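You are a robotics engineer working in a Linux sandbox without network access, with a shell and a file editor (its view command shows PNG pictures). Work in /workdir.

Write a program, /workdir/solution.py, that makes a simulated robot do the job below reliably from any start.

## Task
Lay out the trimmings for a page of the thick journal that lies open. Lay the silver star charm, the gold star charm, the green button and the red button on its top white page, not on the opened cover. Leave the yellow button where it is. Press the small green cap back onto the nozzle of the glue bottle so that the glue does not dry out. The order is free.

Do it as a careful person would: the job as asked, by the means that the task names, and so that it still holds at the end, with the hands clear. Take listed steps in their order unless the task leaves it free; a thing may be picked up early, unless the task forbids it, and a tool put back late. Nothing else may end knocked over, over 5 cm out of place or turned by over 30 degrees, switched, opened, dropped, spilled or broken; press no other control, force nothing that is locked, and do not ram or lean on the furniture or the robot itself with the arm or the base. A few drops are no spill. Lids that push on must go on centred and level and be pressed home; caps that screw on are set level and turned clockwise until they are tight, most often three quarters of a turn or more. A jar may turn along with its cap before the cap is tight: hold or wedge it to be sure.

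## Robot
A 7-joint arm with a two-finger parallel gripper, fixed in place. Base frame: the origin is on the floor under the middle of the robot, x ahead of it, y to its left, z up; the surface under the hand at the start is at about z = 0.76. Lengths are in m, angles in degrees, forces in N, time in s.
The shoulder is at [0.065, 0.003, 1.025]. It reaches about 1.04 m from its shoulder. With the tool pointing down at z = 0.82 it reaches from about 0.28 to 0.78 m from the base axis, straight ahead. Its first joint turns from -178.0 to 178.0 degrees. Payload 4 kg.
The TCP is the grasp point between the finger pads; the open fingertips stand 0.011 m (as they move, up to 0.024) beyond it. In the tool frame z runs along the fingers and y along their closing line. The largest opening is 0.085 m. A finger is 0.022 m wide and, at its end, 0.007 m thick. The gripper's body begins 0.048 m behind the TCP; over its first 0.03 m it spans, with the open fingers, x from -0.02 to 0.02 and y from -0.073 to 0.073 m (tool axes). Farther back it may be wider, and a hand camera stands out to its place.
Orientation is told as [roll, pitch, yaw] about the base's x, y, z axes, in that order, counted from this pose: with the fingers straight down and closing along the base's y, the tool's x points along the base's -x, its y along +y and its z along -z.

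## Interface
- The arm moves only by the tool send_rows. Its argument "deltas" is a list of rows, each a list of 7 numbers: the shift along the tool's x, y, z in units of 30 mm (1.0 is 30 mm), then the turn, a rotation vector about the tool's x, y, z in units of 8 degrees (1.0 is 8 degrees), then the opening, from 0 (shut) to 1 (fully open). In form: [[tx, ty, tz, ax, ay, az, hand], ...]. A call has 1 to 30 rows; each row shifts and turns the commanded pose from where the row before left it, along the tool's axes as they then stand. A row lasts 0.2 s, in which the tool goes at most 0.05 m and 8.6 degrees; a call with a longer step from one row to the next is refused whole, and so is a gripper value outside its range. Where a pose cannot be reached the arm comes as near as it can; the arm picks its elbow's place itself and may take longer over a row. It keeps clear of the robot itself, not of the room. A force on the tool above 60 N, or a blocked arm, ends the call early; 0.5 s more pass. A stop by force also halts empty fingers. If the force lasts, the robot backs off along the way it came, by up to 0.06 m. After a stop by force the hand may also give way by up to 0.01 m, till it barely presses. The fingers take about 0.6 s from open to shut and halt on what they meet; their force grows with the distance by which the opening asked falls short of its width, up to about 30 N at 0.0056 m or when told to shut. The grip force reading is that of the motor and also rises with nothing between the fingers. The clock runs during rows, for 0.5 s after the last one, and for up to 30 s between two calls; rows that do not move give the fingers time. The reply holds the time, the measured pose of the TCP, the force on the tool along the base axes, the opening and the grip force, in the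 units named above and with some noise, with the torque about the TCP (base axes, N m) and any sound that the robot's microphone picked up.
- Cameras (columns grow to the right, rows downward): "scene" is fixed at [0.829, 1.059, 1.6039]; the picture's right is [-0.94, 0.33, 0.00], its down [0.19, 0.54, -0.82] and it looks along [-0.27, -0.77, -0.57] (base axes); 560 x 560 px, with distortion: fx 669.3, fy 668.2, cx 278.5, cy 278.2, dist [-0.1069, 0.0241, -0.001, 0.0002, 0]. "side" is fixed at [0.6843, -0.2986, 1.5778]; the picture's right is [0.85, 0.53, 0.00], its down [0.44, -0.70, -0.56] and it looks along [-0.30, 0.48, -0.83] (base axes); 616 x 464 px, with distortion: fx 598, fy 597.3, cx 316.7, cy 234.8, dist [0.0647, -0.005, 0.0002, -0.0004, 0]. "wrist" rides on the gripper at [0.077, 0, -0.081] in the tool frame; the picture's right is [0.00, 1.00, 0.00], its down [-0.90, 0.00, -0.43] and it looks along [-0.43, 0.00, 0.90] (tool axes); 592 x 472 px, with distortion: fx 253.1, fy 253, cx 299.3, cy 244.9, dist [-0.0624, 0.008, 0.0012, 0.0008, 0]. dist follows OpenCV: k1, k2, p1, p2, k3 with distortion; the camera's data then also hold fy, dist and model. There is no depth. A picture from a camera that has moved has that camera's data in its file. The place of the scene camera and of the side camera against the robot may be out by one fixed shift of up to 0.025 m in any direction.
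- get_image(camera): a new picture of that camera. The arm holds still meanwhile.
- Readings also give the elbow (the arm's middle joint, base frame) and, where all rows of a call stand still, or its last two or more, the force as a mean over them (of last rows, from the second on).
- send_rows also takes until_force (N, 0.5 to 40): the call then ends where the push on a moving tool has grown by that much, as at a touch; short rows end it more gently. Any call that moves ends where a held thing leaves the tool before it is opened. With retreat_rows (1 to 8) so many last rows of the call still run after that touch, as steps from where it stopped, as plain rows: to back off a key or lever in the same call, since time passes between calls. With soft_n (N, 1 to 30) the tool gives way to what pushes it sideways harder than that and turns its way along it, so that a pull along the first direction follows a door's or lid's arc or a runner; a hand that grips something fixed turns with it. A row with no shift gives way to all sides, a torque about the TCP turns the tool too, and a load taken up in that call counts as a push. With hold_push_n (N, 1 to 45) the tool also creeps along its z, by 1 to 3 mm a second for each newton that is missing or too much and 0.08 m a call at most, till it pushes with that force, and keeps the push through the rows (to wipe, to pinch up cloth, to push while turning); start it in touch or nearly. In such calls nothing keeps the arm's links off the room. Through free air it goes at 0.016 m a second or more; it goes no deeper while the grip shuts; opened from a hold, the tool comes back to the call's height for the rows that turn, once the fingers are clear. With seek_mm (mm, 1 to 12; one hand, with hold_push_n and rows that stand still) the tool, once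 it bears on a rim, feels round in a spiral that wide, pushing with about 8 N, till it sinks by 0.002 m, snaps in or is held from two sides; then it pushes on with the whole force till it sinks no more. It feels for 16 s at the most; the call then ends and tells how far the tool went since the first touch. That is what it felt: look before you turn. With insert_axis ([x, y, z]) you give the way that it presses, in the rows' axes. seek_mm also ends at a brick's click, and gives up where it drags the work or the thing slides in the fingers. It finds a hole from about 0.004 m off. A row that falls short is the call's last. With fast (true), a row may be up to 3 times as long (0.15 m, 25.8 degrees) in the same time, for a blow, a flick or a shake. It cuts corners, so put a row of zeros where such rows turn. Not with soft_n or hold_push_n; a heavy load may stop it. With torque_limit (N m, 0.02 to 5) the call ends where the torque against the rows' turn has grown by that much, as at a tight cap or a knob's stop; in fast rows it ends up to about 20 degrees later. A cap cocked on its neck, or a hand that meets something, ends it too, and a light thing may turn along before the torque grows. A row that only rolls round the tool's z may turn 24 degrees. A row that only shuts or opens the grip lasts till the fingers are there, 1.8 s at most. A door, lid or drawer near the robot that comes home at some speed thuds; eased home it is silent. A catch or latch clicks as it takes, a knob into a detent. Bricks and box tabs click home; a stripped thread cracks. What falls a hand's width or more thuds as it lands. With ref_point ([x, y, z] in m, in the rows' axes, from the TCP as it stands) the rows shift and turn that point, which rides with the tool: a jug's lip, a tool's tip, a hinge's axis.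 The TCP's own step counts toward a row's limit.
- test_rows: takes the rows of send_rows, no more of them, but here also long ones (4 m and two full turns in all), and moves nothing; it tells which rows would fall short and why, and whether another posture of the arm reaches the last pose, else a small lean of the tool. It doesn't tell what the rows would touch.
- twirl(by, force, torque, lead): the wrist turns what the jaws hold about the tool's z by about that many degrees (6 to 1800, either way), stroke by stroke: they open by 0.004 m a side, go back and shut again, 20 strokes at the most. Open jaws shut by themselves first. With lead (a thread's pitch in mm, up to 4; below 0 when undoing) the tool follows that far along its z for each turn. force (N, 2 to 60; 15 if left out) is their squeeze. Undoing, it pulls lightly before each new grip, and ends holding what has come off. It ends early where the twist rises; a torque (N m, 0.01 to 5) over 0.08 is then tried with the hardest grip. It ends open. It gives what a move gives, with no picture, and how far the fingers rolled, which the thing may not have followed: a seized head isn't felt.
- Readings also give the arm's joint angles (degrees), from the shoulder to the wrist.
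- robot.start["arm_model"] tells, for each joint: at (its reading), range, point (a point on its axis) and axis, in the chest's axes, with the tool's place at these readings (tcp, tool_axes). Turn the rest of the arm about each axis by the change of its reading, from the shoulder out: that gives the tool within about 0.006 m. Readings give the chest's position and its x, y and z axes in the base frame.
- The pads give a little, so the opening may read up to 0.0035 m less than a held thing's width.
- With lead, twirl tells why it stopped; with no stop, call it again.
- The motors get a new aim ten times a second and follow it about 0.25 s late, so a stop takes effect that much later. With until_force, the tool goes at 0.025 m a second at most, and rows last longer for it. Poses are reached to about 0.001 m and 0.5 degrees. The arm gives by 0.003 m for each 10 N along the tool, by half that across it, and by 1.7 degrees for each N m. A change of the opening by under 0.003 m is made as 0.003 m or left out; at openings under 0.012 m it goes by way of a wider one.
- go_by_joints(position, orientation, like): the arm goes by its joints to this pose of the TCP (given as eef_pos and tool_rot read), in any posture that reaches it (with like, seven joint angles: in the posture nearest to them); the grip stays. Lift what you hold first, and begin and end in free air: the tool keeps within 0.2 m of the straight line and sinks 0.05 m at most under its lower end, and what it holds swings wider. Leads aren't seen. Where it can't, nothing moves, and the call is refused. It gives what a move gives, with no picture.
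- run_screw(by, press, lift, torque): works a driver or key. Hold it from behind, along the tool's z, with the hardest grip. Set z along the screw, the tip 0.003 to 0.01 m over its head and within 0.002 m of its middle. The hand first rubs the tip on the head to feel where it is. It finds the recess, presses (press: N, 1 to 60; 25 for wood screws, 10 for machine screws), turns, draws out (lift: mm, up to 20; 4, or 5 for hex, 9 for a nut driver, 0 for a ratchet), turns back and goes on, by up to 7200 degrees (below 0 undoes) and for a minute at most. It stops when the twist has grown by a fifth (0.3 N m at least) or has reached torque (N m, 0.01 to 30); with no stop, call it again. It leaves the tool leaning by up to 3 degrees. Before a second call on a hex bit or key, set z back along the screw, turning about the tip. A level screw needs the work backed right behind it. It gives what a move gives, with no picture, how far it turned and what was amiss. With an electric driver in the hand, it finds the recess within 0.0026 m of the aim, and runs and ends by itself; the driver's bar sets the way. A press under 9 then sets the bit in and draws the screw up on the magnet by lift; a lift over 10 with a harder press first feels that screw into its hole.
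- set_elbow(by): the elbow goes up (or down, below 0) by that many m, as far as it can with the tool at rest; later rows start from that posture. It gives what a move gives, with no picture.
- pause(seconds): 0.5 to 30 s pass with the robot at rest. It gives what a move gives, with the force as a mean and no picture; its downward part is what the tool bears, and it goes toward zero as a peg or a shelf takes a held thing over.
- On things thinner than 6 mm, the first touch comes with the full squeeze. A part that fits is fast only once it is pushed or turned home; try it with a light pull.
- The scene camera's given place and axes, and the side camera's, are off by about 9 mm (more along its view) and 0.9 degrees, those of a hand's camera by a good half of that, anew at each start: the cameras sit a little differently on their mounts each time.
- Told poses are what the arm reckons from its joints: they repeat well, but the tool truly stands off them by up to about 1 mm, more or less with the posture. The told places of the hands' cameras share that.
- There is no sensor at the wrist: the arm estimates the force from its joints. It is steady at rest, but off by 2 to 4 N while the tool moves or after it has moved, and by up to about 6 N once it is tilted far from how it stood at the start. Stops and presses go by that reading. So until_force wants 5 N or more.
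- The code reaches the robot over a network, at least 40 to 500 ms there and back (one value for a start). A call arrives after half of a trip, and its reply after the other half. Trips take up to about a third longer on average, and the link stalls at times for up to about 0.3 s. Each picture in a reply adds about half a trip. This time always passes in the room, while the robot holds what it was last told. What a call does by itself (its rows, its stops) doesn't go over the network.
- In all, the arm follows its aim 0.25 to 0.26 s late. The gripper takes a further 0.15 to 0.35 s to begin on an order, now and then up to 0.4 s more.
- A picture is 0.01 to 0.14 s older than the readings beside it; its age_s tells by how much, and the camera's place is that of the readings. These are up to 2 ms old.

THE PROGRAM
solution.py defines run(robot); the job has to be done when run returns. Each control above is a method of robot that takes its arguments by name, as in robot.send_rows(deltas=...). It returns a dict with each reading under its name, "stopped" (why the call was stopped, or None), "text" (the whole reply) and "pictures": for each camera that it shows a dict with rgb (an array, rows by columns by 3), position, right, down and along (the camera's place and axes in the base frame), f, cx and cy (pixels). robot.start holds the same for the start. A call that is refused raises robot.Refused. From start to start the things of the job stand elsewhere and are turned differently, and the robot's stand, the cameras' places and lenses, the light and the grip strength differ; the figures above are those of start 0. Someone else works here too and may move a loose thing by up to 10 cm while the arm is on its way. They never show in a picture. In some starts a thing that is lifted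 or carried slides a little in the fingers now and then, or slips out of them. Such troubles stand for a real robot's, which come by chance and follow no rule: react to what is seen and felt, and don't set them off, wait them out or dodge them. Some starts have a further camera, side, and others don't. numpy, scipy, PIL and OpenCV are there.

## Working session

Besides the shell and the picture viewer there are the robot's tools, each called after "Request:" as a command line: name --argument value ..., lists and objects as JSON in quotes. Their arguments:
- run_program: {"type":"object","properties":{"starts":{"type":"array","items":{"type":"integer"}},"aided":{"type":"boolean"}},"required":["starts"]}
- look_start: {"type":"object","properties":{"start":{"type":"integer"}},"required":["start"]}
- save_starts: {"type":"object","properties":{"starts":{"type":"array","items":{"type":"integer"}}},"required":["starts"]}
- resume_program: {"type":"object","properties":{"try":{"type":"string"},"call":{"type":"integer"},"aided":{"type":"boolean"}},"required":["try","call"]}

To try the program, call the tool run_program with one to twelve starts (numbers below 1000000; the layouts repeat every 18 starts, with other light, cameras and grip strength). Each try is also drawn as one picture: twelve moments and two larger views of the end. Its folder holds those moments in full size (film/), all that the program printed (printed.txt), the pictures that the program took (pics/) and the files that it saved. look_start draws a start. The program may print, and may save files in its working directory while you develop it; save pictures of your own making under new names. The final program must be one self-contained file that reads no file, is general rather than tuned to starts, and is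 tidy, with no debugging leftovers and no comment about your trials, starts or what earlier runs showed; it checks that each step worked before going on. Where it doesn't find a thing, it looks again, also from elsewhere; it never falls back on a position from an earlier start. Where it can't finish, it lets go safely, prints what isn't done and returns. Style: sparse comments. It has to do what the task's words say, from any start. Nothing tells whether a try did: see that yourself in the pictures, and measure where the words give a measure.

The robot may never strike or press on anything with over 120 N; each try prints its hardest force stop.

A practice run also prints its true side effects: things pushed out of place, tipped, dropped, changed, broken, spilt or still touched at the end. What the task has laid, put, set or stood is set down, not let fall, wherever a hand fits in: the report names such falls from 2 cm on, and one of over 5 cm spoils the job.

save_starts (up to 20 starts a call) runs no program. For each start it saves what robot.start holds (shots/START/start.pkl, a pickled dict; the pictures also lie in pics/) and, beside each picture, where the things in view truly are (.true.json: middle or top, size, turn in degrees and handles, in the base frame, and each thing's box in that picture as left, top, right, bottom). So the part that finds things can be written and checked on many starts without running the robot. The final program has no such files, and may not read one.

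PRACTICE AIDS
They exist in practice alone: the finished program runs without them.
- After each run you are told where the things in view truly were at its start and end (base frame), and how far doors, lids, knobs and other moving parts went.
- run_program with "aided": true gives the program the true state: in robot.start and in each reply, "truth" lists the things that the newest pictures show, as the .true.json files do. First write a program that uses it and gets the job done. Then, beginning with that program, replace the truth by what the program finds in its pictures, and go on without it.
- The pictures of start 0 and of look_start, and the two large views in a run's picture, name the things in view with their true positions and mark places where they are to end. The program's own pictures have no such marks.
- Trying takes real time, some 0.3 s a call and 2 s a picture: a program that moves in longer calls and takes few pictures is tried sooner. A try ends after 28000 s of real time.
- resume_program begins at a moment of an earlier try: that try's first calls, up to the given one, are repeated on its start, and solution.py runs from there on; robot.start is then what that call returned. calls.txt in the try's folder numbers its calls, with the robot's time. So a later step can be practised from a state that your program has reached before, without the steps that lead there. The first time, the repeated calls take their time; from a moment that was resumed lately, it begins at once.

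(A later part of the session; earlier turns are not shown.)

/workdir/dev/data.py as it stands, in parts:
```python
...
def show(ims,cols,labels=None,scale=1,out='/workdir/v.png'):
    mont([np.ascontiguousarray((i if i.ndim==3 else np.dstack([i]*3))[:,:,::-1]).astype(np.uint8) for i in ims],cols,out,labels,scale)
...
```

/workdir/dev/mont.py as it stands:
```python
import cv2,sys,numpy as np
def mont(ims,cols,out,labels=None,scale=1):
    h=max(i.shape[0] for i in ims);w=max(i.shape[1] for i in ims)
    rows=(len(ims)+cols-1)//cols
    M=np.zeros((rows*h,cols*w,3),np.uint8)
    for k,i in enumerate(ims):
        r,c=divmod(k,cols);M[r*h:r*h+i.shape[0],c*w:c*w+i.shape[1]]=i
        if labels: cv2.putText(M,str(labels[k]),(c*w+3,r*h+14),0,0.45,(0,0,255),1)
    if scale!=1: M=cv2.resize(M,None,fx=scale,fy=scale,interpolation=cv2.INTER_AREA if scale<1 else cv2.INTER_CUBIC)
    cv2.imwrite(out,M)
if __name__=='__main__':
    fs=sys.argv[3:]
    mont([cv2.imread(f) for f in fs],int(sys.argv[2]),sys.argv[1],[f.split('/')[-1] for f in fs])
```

Request:
run_program --starts '[36,37,39,40,41,42]'

```text
start 36: the program ran to its end; ended at 208 s after 127 calls; force stops 0; side effects: none; picture: runs/025_start36/film.png
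truly, at the start (base frame, m): star charm middle [0.402, 0.028, 0.761], turned 16.0 degrees; journal's first page top [0.729, 0.163, 0.822], turned 162.0 degrees; button middle [0.469, -0.004, 0.762], turned 71.0 degrees; button middle [0.32, 0.214, 0.762], turned -123.0 degrees; star charm middle [0.329, 0.18, 0.761], turned 136.0 degrees; glue bottle middle [0.504, 0.405, 0.845], turned -77.0 degrees; sailing boat chipboard shape middle [0.598, -0.117, 0.775], turned -90.0 degrees; kelp chipboard shape middle [0.6, -0.161, 0.775], turned -90.0 degrees; lighthouse chipboard shape middle [0.612, -0.08, 0.775], turned -90.0 degrees; seahorse chipboard shape middle [0.61, -0.051, 0.775], turned -90.0 degrees; starfish sticker middle [0.621, -0.242, 0.774], its own corners [[0.601, -0.216, 0.774], [0.601, -0.268, 0.774], [0.651, -0.268, 0.774], [0.651, -0.216, 0.774]], 100% lying open; kelp sticker middle [0.593, -0.304, 0.774], its own corners [[0.579, -0.275, 0.774], [0.579, -0.332, 0.774], [0.607, -0.332, 0.774], [0.607, -0.275, 0.774]], 100% lying open; button middle [0.485, 0.061, 0.762], turned -90.0 degrees; fair winds sticker middle [0.626, -0.304, 0.774], its own corners [[0.614, -0.275, 0.774], [0.614, -0.332, 0.774], [0.638, -0.332, 0.774], [0.638, -0.275, 0.774]], 100% lying open; chipboard backing board middle [0.717, -0.102, 0.773], turned -90.0 degrees; jellyfish chipboard shape middle [0.705, -0.058, 0.775], turned -90.0 degrees
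truly, at the end (base frame, m): star charm middle [0.711, 0.169, 0.824], turned 24.0 degrees; journal's first page top [0.729, 0.164, 0.822], turned 162.0 degrees; button middle [0.723, 0.217, 0.824], turned 67.0 degrees; button middle [0.74, 0.115, 0.824], turned -107.0 degrees; star charm middle [0.695, 0.128, 0.824], turned 139.0 degrees; glue bottle middle [0.504, 0.406, 0.845], turned -76.0 degrees; button middle [0.485, 0.061, 0.762], turned -90.0 degrees; glue cap middle [0.504, 0.406, 0.922], turned 13.0 degrees; seahorse chipboard shape middle [0.61, -0.051, 0.775], turned -90.0 degrees; lighthouse chipboard shape middle [0.612, -0.08, 0.775], turned -90.0 degrees; first journal insert middle [0.736, 0.162, 0.817], turned to -0.0 degrees (shut 0.0, open 180.0); second journal insert middle [0.734, 0.16, 0.806], turned to -0.0 degrees (shut 0.0, open 175.0); sailing boat chipboard shape middle [0.598, -0.117, 0.775], turned -90.0 degrees; third journal insert middle [0.731, 0.161, 0.794], turned to -0.0 degrees (shut 0.0, open 160.0); journal middle [0.735, 0.167, 0.78], turned 147.0 degrees; kelp chipboard shape middle [0.6, -0.161, 0.775], turned -90.0 degrees
truly, parts that move: first journal insert turns from 0 (shut) to 180 (open) degrees: -0 at the start, -0 to -0 on the way, -0 at the end; second journal insert turns from 0 (shut) to 175 (open) degrees: -0 at the start, -0 to -0 on the way, -0 at the end; third journal insert turns from 0 (shut) to 160 (open) degrees: -0 at the start, -0 to -0 on the way, -0 at the end; journal cover turns from 0 (shut) to 190 (open) degrees: 185.8 at the start, 185.8 to 185.8 on the way, 185.8 at the end; trinket box lid turns from 0 (shut) to 110 (open) degrees: -0 at the start, -0 to -0 on the way, -0 at the end
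done

start 37: the program ran to its end; ended at 267 s after 132 calls; force stops 0; side effects: none; picture: runs/025_start37/film.png
truly, at the start (base frame, m): star charm middle [0.464, 0.412, 0.761], turned -24.0 degrees; journal's first page top [0.769, 0.149, 0.84], turned 14.0 degrees; button middle [0.457, -0.024, 0.762], turned -141.0 degrees; button middle [0.629, 0.273, 0.762], turned 90.0 degrees; star charm middle [0.408, 0.149, 0.761], turned 11.0 degrees; glue bottle middle [0.535, 0.268, 0.845], turned -75.0 degrees; glue cap middle [0.52, 0.198, 0.771], turned -90.0 degrees
truly, at the end (base frame, m): star charm middle [0.752, 0.144, 0.824], turned -26.0 degrees; journal's first page top [0.774, 0.151, 0.822], turned 14.0 degrees; button middle [0.782, 0.2, 0.824], turned -32.0 degrees; button middle [0.757, 0.094, 0.824], turned -18.0 degrees; star charm middle [0.735, 0.19, 0.824], turned 13.0 degrees; glue bottle middle [0.535, 0.268, 0.845], turned -75.0 degrees; glue cap middle [0.535, 0.268, 0.922], turned -12.0 degrees; journal cover middle [0.654, 0.123, 0.81], turned to 190.0 degrees (shut 0.0, open 190.0); button middle [0.585, 0.048, 0.762], turned -90.0 degrees; first journal insert middle [0.768, 0.149, 0.817], turned to -0.0 degrees (shut 0.0, open 180.0); second journal insert middle [0.768, 0.151, 0.806], turned to -0.0 degrees (shut 0.0, open 175.0); seahorse chipboard shape middle [0.71, -0.051, 0.775], turned -90.0 degrees; third journal insert middle [0.771, 0.152, 0.794], turned to -0.0 degrees (shut 0.0, open 160.0); lighthouse chipboard shape middle [0.712, -0.08, 0.775], turned -90.0 degrees; journal middle [0.771, 0.145, 0.78], turned -1.0 degrees; sailing boat chipboard shape middle [0.698, -0.117, 0.775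], turned -90.0 degrees
truly, parts that move: journal cover turns from 0 (shut) to 190 (open) degrees: 190 at the start, 190 to 190 on the way, 190 at the end; first journal insert turns from 0 (shut) to 180 (open) degrees: 15.7 at the start, -0 to 15.7 on the way, -0 at the end; second journal insert turns from 0 (shut) to 175 (open) degrees: -0 at the start, -0 to -0 on the way, -0 at the end; third journal insert turns from 0 (shut) to 160 (open) degrees: -0 at the start, -0 to -0 on the way, -0 at the end; trinket box lid turns from 0 (shut) to 110 (open) degrees: -0 at the start, -0 to -0 on the way, -0 at the end
done

start 39: the program ran to its end; ended at 263 s after 156 calls; force stops 0; side effects: none; picture: runs/025_start39/film.png
truly, at the start (base frame, m): star charm middle [0.458, -0.118, 0.761], turned -75.0 degrees; journal's first page top [0.746, 0.143, 0.834], turned 106.0 degrees; button middle [0.372, -0.253, 0.762], turned -134.0 degrees; button middle [0.392, -0.37, 0.762], turned -21.0 degrees; star charm middle [0.35, -0.155, 0.761], turned 45.0 degrees; glue bottle middle [0.428, 0.2, 0.845], turned 29.0 degrees; glue cap middle [0.42, -0.081, 0.771], turned -90.0 degrees; button middle [0.485, -0.231, 0.762], turned -90.0 degrees; sailing boat chipboard shape middle [0.598, -0.117, 0.775], turned -90.0 degrees; kelp chipboard shape middle [0.6, -0.161, 0.775], turned -90.0 degrees; lighthouse chipboard shape middle [0.612, -0.08, 0.775], turned -90.0 degrees; seahorse chipboard shape middle [0.61, -0.051, 0.775], turned -90.0 degrees; starfish sticker middle [0.621, -0.242, 0.774], its own corners [[0.601, -0.216, 0.774], [0.601, -0.268, 0.774], [0.651, -0.268, 0.774], [0.651, -0.216, 0.774]], 100% lying open; kelp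 sticker middle [0.593, -0.304, 0.774], its own corners [[0.579, -0.275, 0.774], [0.579, -0.332, 0.774], [0.607, -0.332, 0.774], [0.607, -0.275, 0.774]], 100% lying open; fair winds sticker middle [0.626, -0.304, 0.774], its own corners [[0.614, -0.275, 0.774], [0.614, -0.332, 0.774], [0.638, -0.332, 0.774], [0.638, -0.275, 0.774]], 100% lying open; jellyfish chipboard shape middle [0.705, -0.058, 0.775], turned -90.0 degrees
truly, at the end (base frame, m): star charm middle [0.71, 0.108, 0.824], turned -73.0 degrees; journal's first page top [0.745, 0.146, 0.822], turned 106.0 degrees; button middle [0.754, 0.124, 0.824], turned -147.0 degrees; button middle [0.739, 0.168, 0.824], turned -29.0 degrees; star charm middle [0.699, 0.154, 0.824], turned 47.0 degrees; glue bottle middle [0.428, 0.2, 0.845], turned 29.0 degrees; glue cap middle [0.428, 0.2, 0.922], turned -146.0 degrees; seahorse chipboard shape middle [0.61, -0.051, 0.775], turned -90.0 degrees; lighthouse chipboard shape middle [0.612, -0.08, 0.775], turned -90.0 degrees; first journal insert middle [0.747, 0.139, 0.817], turned to -0.0 degrees (shut 0.0, open 180.0); sailing boat chipboard shape middle [0.598, -0.117, 0.775], turned -90.0 degrees; second journal insert middle [0.745, 0.14, 0.806], turned to -0.0 degrees (shut 0.0, open 175.0); third journal insert middle [0.744, 0.143, 0.794], turned to -0.0 degrees (shut 0.0, open 160.0); journal middle [0.751, 0.143, 0.78], turned 91.0 degrees; kelp chipboard shape middle [0.6, -0.161, 0.775], turned -90.0 degrees; jellyfish chipboard shape middle [0.705, -0.058, 0.775], turned -90.0 degrees
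truly, parts that move: first journal insert turns from 0 (shut) to 180 (open) degrees: 10.7 at the start, 0 to 10.7 on the way, -0 at the end; second journal insert turns from 0 (shut) to 175 (open) degrees: -0 at the start, -0 to -0 on the way, -0 at the end; third journal insert turns from 0 (shut) to 160 (open) degrees: -0 at the start, -0 to -0 on the way, -0 at the end; journal cover turns from 0 (shut) to 190 (open) degrees: 190 at the start, 190 to 190 on the way, 190 at the end; trinket box lid turns from 0 (shut) to 110 (open) degrees: -0 at the start, -0 to -0 on the way, -0 at the end
star: it slipped from the fingers
done

start 40: the program ran to its end; ended at 214 s after 131 calls; force stops 0; side effects: none; picture: runs/025_start40/film.png
truly, at the start (base frame, m): star charm middle [0.354, 0.165, 0.761], turned 37.0 degrees; journal's first page top [0.716, 0.124, 0.835], turned -74.0 degrees; button middle [0.519, 0.105, 0.762], turned -31.0 degrees; button middle [0.439, 0.008, 0.762], turned -95.0 degrees; star charm middle [0.4, 0.305, 0.761], turned -91.0 degrees; glue bottle middle [0.365, 0.466, 0.845], turned 13.0 degrees; first journal insert middle [0.714, 0.129, 0.829], turned to 11.5 degrees (shut 0.0, open 180.0); journal cover middle [0.687, 0.239, 0.799], turned to 190.0 degrees (shut 0.0, open 190.0); second journal insert middle [0.716, 0.126, 0.806], turned to -0.0 degrees (shut 0.0, open 175.0); glue cap middle [0.366, 0.07, 0.771], turned -90.0 degrees; third journal insert middle [0.718, 0.124, 0.794], turned to -0.0 degrees (shut 0.0, open 160.0); journal middle [0.711, 0.123, 0.78], turned -90.0 degrees; seahorse chipboard shape middle [0.61, -0.001, 0.775], turned -90.0 degrees; lighthouse chipboard shape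 middle [0.612, -0.03, 0.775], turned -90.0 degrees; sailing boat chipboard shape middle [0.598, -0.067, 0.775], turned -90.0 degrees; jellyfish chipboard shape middle [0.705, -0.008, 0.775], turned -90.0 degrees
truly, at the end (base frame, m): star charm middle [0.679, 0.087, 0.824], turned 37.0 degrees; journal's first page top [0.716, 0.121, 0.822], turned -74.0 degrees; button middle [0.709, 0.145, 0.824], turned -31.0 degrees; button middle [0.773, 0.16, 0.824], turned -101.0 degrees; star charm middle [0.664, 0.135, 0.824], turned -89.0 degrees; glue bottle middle [0.365, 0.465, 0.845], turned 13.0 degrees; seahorse chipboard shape middle [0.61, -0.001, 0.775], turned -90.0 degrees; button middle [0.431, -0.08, 0.762], turned -90.0 degrees; lighthouse chipboard shape middle [0.612, -0.03, 0.775], turned -90.0 degrees; first journal insert middle [0.714, 0.127, 0.817], turned to -0.0 degrees (shut 0.0, open 180.0); sailing boat chipboard shape middle [0.598, -0.067, 0.775], turned -90.0 degrees; second journal insert middle [0.716, 0.126, 0.806], turned to -0.0 degrees (shut 0.0, open 175.0); journal cover middle [0.687, 0.24, 0.81], turned to 190.0 degrees (shut 0.0, open 190.0); third journal insert middle [0.718, 0.124, 0.794], turned to -0.0 degrees (shut 0.0, open 160.0); kelp chipboard shape middle [0.6, -0.111, 0.775], turned -90.0 degrees; journal middle [0.711, 0.123, 0.78], turned -90.0 degrees
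truly, parts that move: first journal insert turns from 0 (shut) to 180 (open) degrees: 11.5 at the start, -0 to 11.5 on the way, -0 at the end; journal cover turns from 0 (shut) to 190 (open) degrees: 190 at the start, 190 to 190 on the way, 190 at the end; second journal insert turns from 0 (shut) to 175 (open) degrees: -0 at the start, -0 to -0 on the way, -0 at the end; third journal insert turns from 0 (shut) to 160 (open) degrees: -0 at the start, -0 to -0 on the way, -0 at the end; trinket box lid turns from 0 (shut) to 110 (open) degrees: -0 at the start, -0 to -0 on the way, -0 at the end
done

start 41: the program ran to its end; ended at 325 s after 189 calls; force stops 0; side effects: none; picture: runs/025_start41/film.png
truly, at the start (base frame, m): star charm middle [0.431, 0.108, 0.761], turned -100.0 degrees; journal's first page top [0.704, 0.222, 0.838], turned -27.0 degrees; button middle [0.474, 0.432, 0.762], turned -4.0 degrees; button middle [0.501, 0.026, 0.762], turned 18.0 degrees; star charm middle [0.369, 0.478, 0.761], turned 20.0 degrees; glue bottle middle [0.53, 0.447, 0.845], turned 134.0 degrees; glue cap middle [0.47, 0.247, 0.771], turned -90.0 degrees; button middle [0.535, 0.097, 0.762], turned -90.0 degrees; journal cover middle [0.602, 0.279, 0.796], turned to 190.0 degrees (shut 0.0, open 190.0); first journal insert middle [0.699, 0.224, 0.832], turned to 14.1 degrees (shut 0.0, open 180.0); second journal insert middle [0.704, 0.224, 0.806], turned to -0.0 degrees (shut 0.0, open 175.0)
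truly, at the end (base frame, m): star charm middle [0.689, 0.23, 0.824], turned -108.0 degrees; journal's first page top [0.709, 0.22, 0.822], turned -27.0 degrees; button middle [0.723, 0.213, 0.824], turned -18.0 degrees; button middle [0.707, 0.169, 0.824], turned 11.0 degrees; star charm middle [0.664, 0.195, 0.824], turned 12.0 degrees; glue bottle middle [0.53, 0.447, 0.845], turned 134.0 degrees; button middle [0.535, 0.097, 0.762], turned -90.0 degrees; journal cover middle [0.601, 0.28, 0.81], turned to 190.0 degrees (shut 0.0, open 190.0); seahorse chipboard shape middle [0.66, -0.001, 0.775], turned -90.0 degrees; first journal insert middle [0.703, 0.223, 0.817], turned to -0.0 degrees (shut 0.0, open 180.0); lighthouse chipboard shape middle [0.662, -0.03, 0.775], turned -90.0 degrees; second journal insert middle [0.704, 0.224, 0.806], turned to -0.0 degrees (shut 0.0, open 175.0); sailing boat chipboard shape middle [0.648, -0.067, 0.775], turned -90.0 degrees; glue cap middle [0.53, 0.447, 0.922], turned 29.0 degrees; third journal insert middle [0.707, 0.223, 0.794], turned to -0.0 degrees (shut 0.0, open 160.0); journal middle [0.703, 0.218, 0.78], turned -43.0 degrees
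truly, parts that move: journal cover turns from 0 (shut) to 190 (open) degrees: 190 at the start, 190 to 190 on the way, 190 at the end; first journal insert turns from 0 (shut) to 180 (open) degrees: 14.1 at the start, -0 to 14.7 on the way, -0 at the end; second journal insert turns from 0 (shut) to 175 (open) degrees: -0 at the start, -0 to -0 on the way, -0 at the end; third journal insert turns from 0 (shut) to 160 (open) degrees: -0 at the start, -0 to -0 on the way, -0 at the end; trinket box lid turns from 0 (shut) to 110 (open) degrees: -0 at the start, -0 to -0 on the way, -0 at the end
red button: it slipped from the fingers
red button: it slipped from the fingers
red button: it was not caught
done

start 42: the program ran to its end; ended at 268 s after 150 calls; force stops 0; side effects: none; picture: runs/025_start42/film.png
truly, at the start (base frame, m): star charm middle [0.303, 0.282, 0.761], turned -94.0 degrees; journal's first page top [0.716, 0.074, 0.835], turned -74.0 degrees; button middle [0.315, -0.036, 0.762], turned -138.0 degrees; button middle [0.513, 0.001, 0.762], turned 91.0 degrees; star charm middle [0.349, 0.008, 0.761], turned -143.0 degrees; glue bottle middle [0.432, 0.341, 0.845], turned -79.0 degrees; kelp sticker middle [0.593, -0.304, 0.774], its own corners [[0.579, -0.275, 0.774], [0.579, -0.332, 0.774], [0.607, -0.332, 0.774], [0.607, -0.275, 0.774]], 100% lying open; starfish sticker middle [0.621, -0.242, 0.774], its own corners [[0.601, -0.216, 0.774], [0.601, -0.268, 0.774], [0.651, -0.268, 0.774], [0.651, -0.216, 0.774]], 100% lying open; fair winds sticker middle [0.626, -0.304, 0.774], its own corners [[0.614, -0.275, 0.774], [0.614, -0.332, 0.774], [0.638, -0.332, 0.774], [0.638, -0.275, 0.774]], 100%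 lying open; kelp chipboard shape middle [0.6, -0.161, 0.775], turned -90.0 degrees; sailing boat chipboard shape middle [0.598, -0.117, 0.775], turned -90.0 degrees; herring sticker middle [0.67, -0.305, 0.774], its own corners [[0.646, -0.277, 0.774], [0.646, -0.333, 0.774], [0.694, -0.333, 0.774], [0.694, -0.277, 0.774]], 100% lying open; lighthouse chipboard shape middle [0.612, -0.08, 0.775], turned -90.0 degrees; button middle [0.485, -0.042, 0.762], turned -90.0 degrees; sticker sheet middle [0.717, -0.263, 0.773], its own corners [[0.565, -0.187, 0.773], [0.565, -0.339, 0.773], [0.87, -0.339, 0.773], [0.87, -0.187, 0.773]], 100% lying open; seahorse chipboard shape middle [0.61, -0.051, 0.775], turned -90.0 degrees
truly, at the end (base frame, m): star charm middle [0.665, 0.083, 0.824], turned -96.0 degrees; journal's first page top [0.716, 0.071, 0.822], turned -74.0 degrees; button middle [0.725, 0.052, 0.824], turned -124.0 degrees; button middle [0.711, 0.093, 0.824], turned 96.0 degrees; star charm middle [0.68, 0.038, 0.824], turned -136.0 degrees; glue bottle middle [0.432, 0.34, 0.845], turned -79.0 degrees; glue cap middle [0.432, 0.34, 0.922], turned -54.0 degrees; button middle [0.485, -0.042, 0.762], turned -90.0 degrees; journal cover middle [0.686, 0.19, 0.81], turned to 190.0 degrees (shut 0.0, open 190.0); seahorse chipboard shape middle [0.61, -0.051, 0.775], turned -90.0 degrees; first journal insert middle [0.714, 0.077, 0.817], turned to -0.0 degrees (shut 0.0, open 180.0); second journal insert middle [0.716, 0.076, 0.806], turned to -0.0 degrees (shut 0.0, open 175.0); lighthouse chipboard shape middle [0.612, -0.08, 0.775], turned -90.0 degrees; third journal insert middle [0.718, 0.074, 0.794], turned to -0.0 degrees (shut 0.0, open 160.0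); sailing boat chipboard shape middle [0.598, -0.117, 0.775], turned -90.0 degrees; journal middle [0.711, 0.073, 0.78], turned -90.0 degrees
truly, parts that move: first journal insert turns from 0 (shut) to 180 (open) degrees: 11.5 at the start, -0 to 11.5 on the way, -0 at the end; journal cover turns from 0 (shut) to 190 (open) degrees: 190 at the start, 190 to 190 on the way, 190 at the end; second journal insert turns from 0 (shut) to 175 (open) degrees: -0 at the start, -0 to -0 on the way, -0 at the end; third journal insert turns from 0 (shut) to 160 (open) degrees: -0 at the start, -0 to -0 on the way, -0 at the end; trinket box lid turns from 0 (shut) to 110 (open) degrees: -0 at the start, -0 to -0 on the way, -0 at the end
done
```

```bash
cd /workdir && cmp solution.py final_a.py && ls runs | tail -7 && cat runs/025_start41/printed.txt && ls runs/025_start40/pics | tail -8
```

```text
024_start38
025_start36
025_start37
025_start39
025_start40
025_start41
025_start42
red button: it slipped from the fingers
red button: it slipped from the fingers
red button: it was not caught
done
146_wrist.json
146_wrist.png
148_wrist.json
148_wrist.png
150_wrist.json
150_wrist.png
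152_wrist.json
152_wrist.png
```

View /workdir/runs/025_start40/film.png

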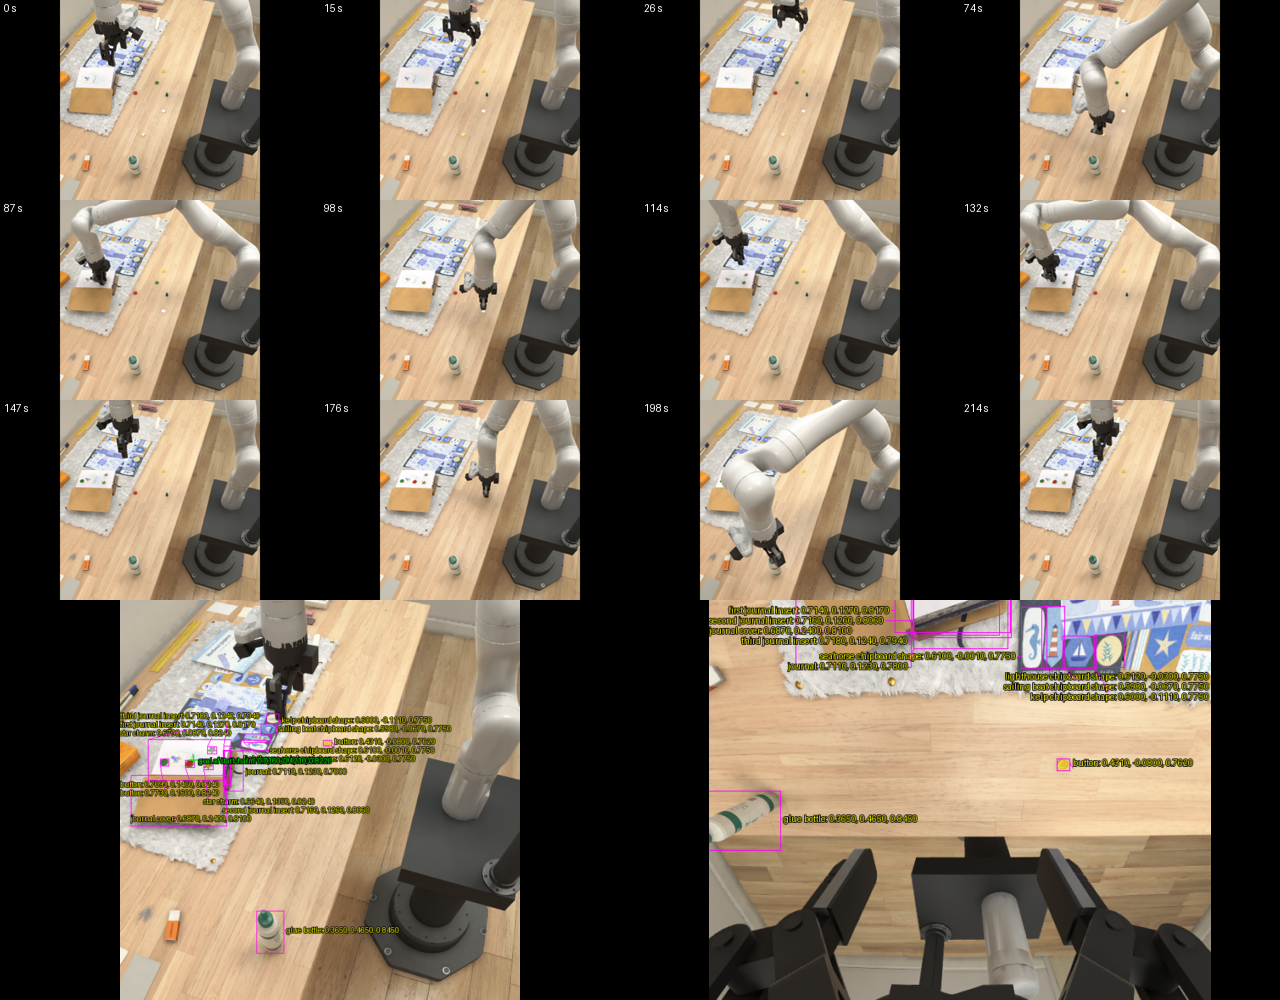

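View /workdir/runs/025_start41/film.png

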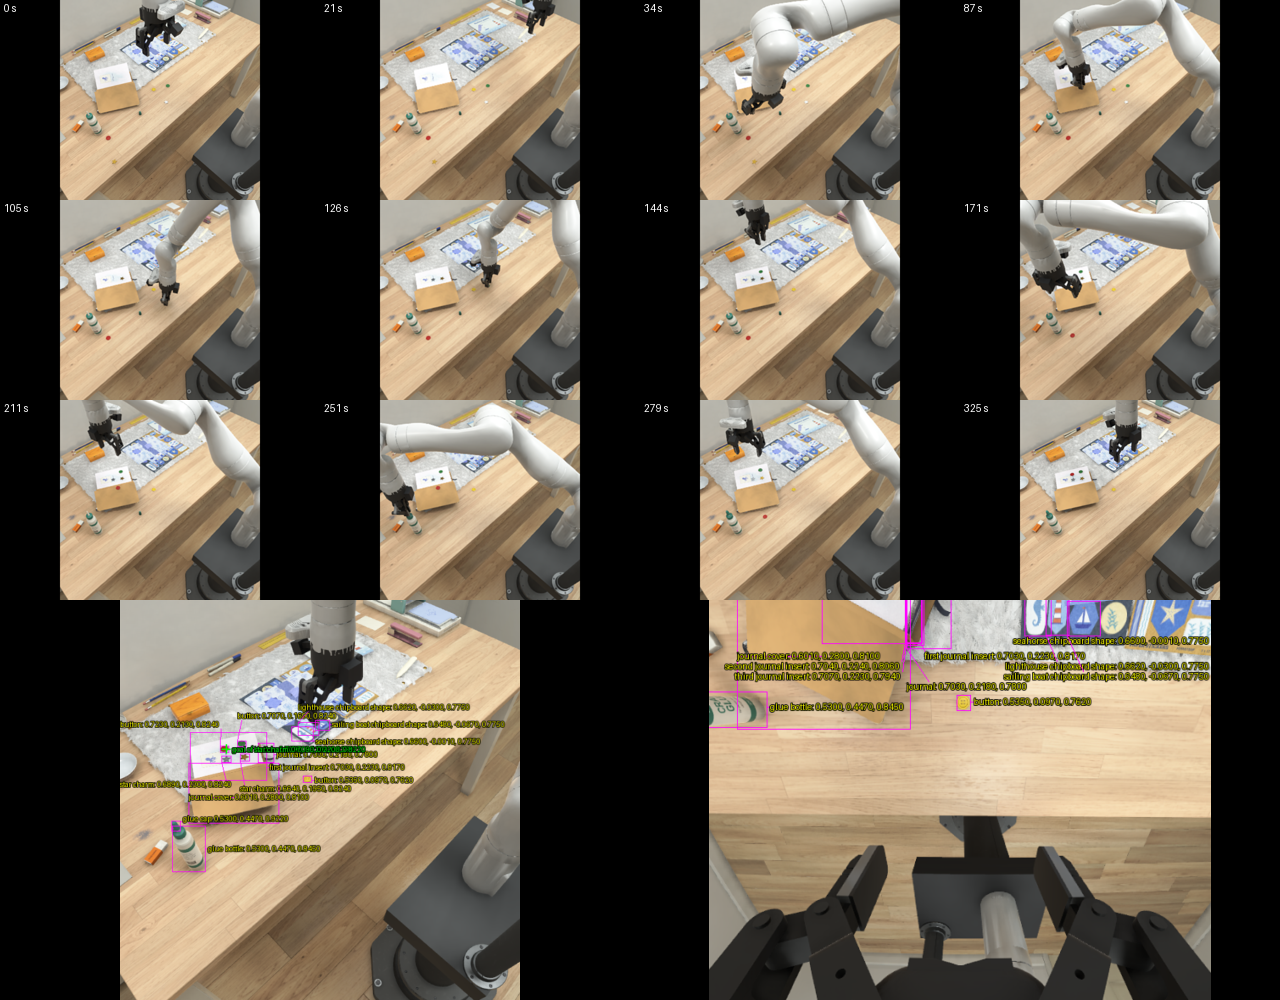

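```bash
cd /workdir && tail -16 runs/025_start40/calls.txt; ls runs/025_start40/pics/*wrist.png | tail -7; cd dev; python - <<'E'
from data import *
fs=sorted(glob.glob('/workdir/runs/025_start40/pics/*wrist.png'))[-5:-3]
ims=[cv2.resize(cv2.imread(f)[170:330,220:380,::-1],None,fx=3,fy=3,interpolation=cv2.INTER_CUBIC) for f in fs]
show(ims,2,[f[-13:] for f in fs])
E
```

```text
116 189.9 s send_rows
117 190.7 s send_rows
118 191.5 s send_rows
119 192.3 s send_rows
120 193.5 s send_rows
121 194.9 s send_rows
122 196.1 s send_rows
123 197.5 s send_rows
124 197.6 s get_image
125 200.6 s send_rows
126 200.7 s get_image
127 204.2 s send_rows
128 204.2 s get_image
129 207.7 s send_rows
130 207.8 s get_image
131 214.3 s send_rows
runs/025_start40/pics/120_wrist.png
runs/025_start40/pics/122_wrist.png
runs/025_start40/pics/129_wrist.png
runs/025_start40/pics/146_wrist.png
runs/025_start40/pics/148_wrist.png
runs/025_start40/pics/150_wrist.png
runs/025_start40/pics/152_wrist.png
```

View /workdir/v.png

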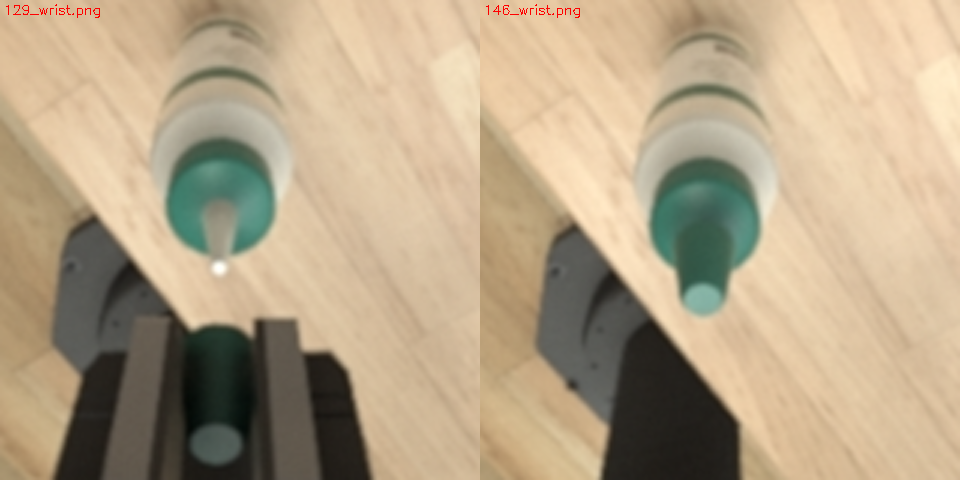

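```bash
cd /workdir && cat > solution.py <<'E'
def run(robot):
    r = robot.get_image(camera="wrist")
    print([(t["name"], t.get("centre", t.get("top"))) for t in r["truth"] if "glue" in t["name"]])
E
```

```text
(no output)
```

Request:
resume_program --try "025_start40" --call 124 --aided true

```text
start 40: the program ran to its end; ended at 198 s after 1 calls; force stops 0; side effects: none; picture: runs/026_start40/film.png
truly, at the start (base frame, m): star charm middle [0.354, 0.165, 0.761], turned 37.0 degrees; journal's first page top [0.716, 0.124, 0.835], turned -74.0 degrees; button middle [0.519, 0.105, 0.762], turned -31.0 degrees; button middle [0.439, 0.008, 0.762], turned -95.0 degrees; star charm middle [0.4, 0.305, 0.761], turned -91.0 degrees; glue bottle middle [0.365, 0.466, 0.845], turned 13.0 degrees; first journal insert middle [0.714, 0.129, 0.829], turned to 11.5 degrees (shut 0.0, open 180.0); journal cover middle [0.687, 0.239, 0.799], turned to 190.0 degrees (shut 0.0, open 190.0); second journal insert middle [0.716, 0.126, 0.806], turned to -0.0 degrees (shut 0.0, open 175.0); glue cap middle [0.366, 0.07, 0.771], turned -90.0 degrees; third journal insert middle [0.718, 0.124, 0.794], turned to -0.0 degrees (shut 0.0, open 160.0); journal middle [0.711, 0.123, 0.78], turned -90.0 degrees; seahorse chipboard shape middle [0.61, -0.001, 0.775], turned -90.0 degrees; lighthouse chipboard shape middle [0.612, -0.03, 0.775], turned -90.0 degrees; sailing boat chipboard shape middle [0.598, -0.067, 0.775], turned -90.0 degrees; jellyfish chipboard shape middle [0.705, -0.008, 0.775], turned -90.0 degrees
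truly, at the end (base frame, m): star charm middle [0.679, 0.087, 0.824], turned 37.0 degrees; journal's first page top [0.716, 0.121, 0.822], turned -74.0 degrees; button middle [0.709, 0.145, 0.824], turned -31.0 degrees; button middle [0.773, 0.16, 0.824], turned -101.0 degrees; star charm middle [0.664, 0.135, 0.824], turned -89.0 degrees; glue bottle middle [0.365, 0.465, 0.845], turned 13.0 degrees; glue cap middle [0.365, 0.465, 0.922], turned -47.0 degrees; eraser middle [0.57, 0.5, 0.766], turned -70.0 degrees; blank hang tag middle [0.585, 0.63, 0.761], turned -88.0 degrees; blank hang tag middle [0.665, 0.63, 0.761], turned -94.0 degrees; journal cover middle [0.687, 0.24, 0.81], turned to 190.0 degrees (shut 0.0, open 190.0)
truly, parts that move: first journal insert turns from 0 (shut) to 180 (open) degrees: 11.5 at the start, -0 to 11.5 on the way, -0 at the end; journal cover turns from 0 (shut) to 190 (open) degrees: 190 at the start, 190 to 190 on the way, 190 at the end; second journal insert turns from 0 (shut) to 175 (open) degrees: -0 at the start, -0 to -0 on the way, -0 at the end; third journal insert turns from 0 (shut) to 160 (open) degrees: -0 at the start, -0 to -0 on the way, -0 at the end; trinket box lid turns from 0 (shut) to 110 (open) degrees: -0 at the start, -0 to -0 on the way, -0 at the end
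[('glue bottle', [0.365, 0.465, 0.845]), ('glue cap', [0.365, 0.465, 0.922])]
```

```bash
cd /workdir && cp final_a.py solution.py && wc -l solution.py
```

```text
1398 solution.py
```

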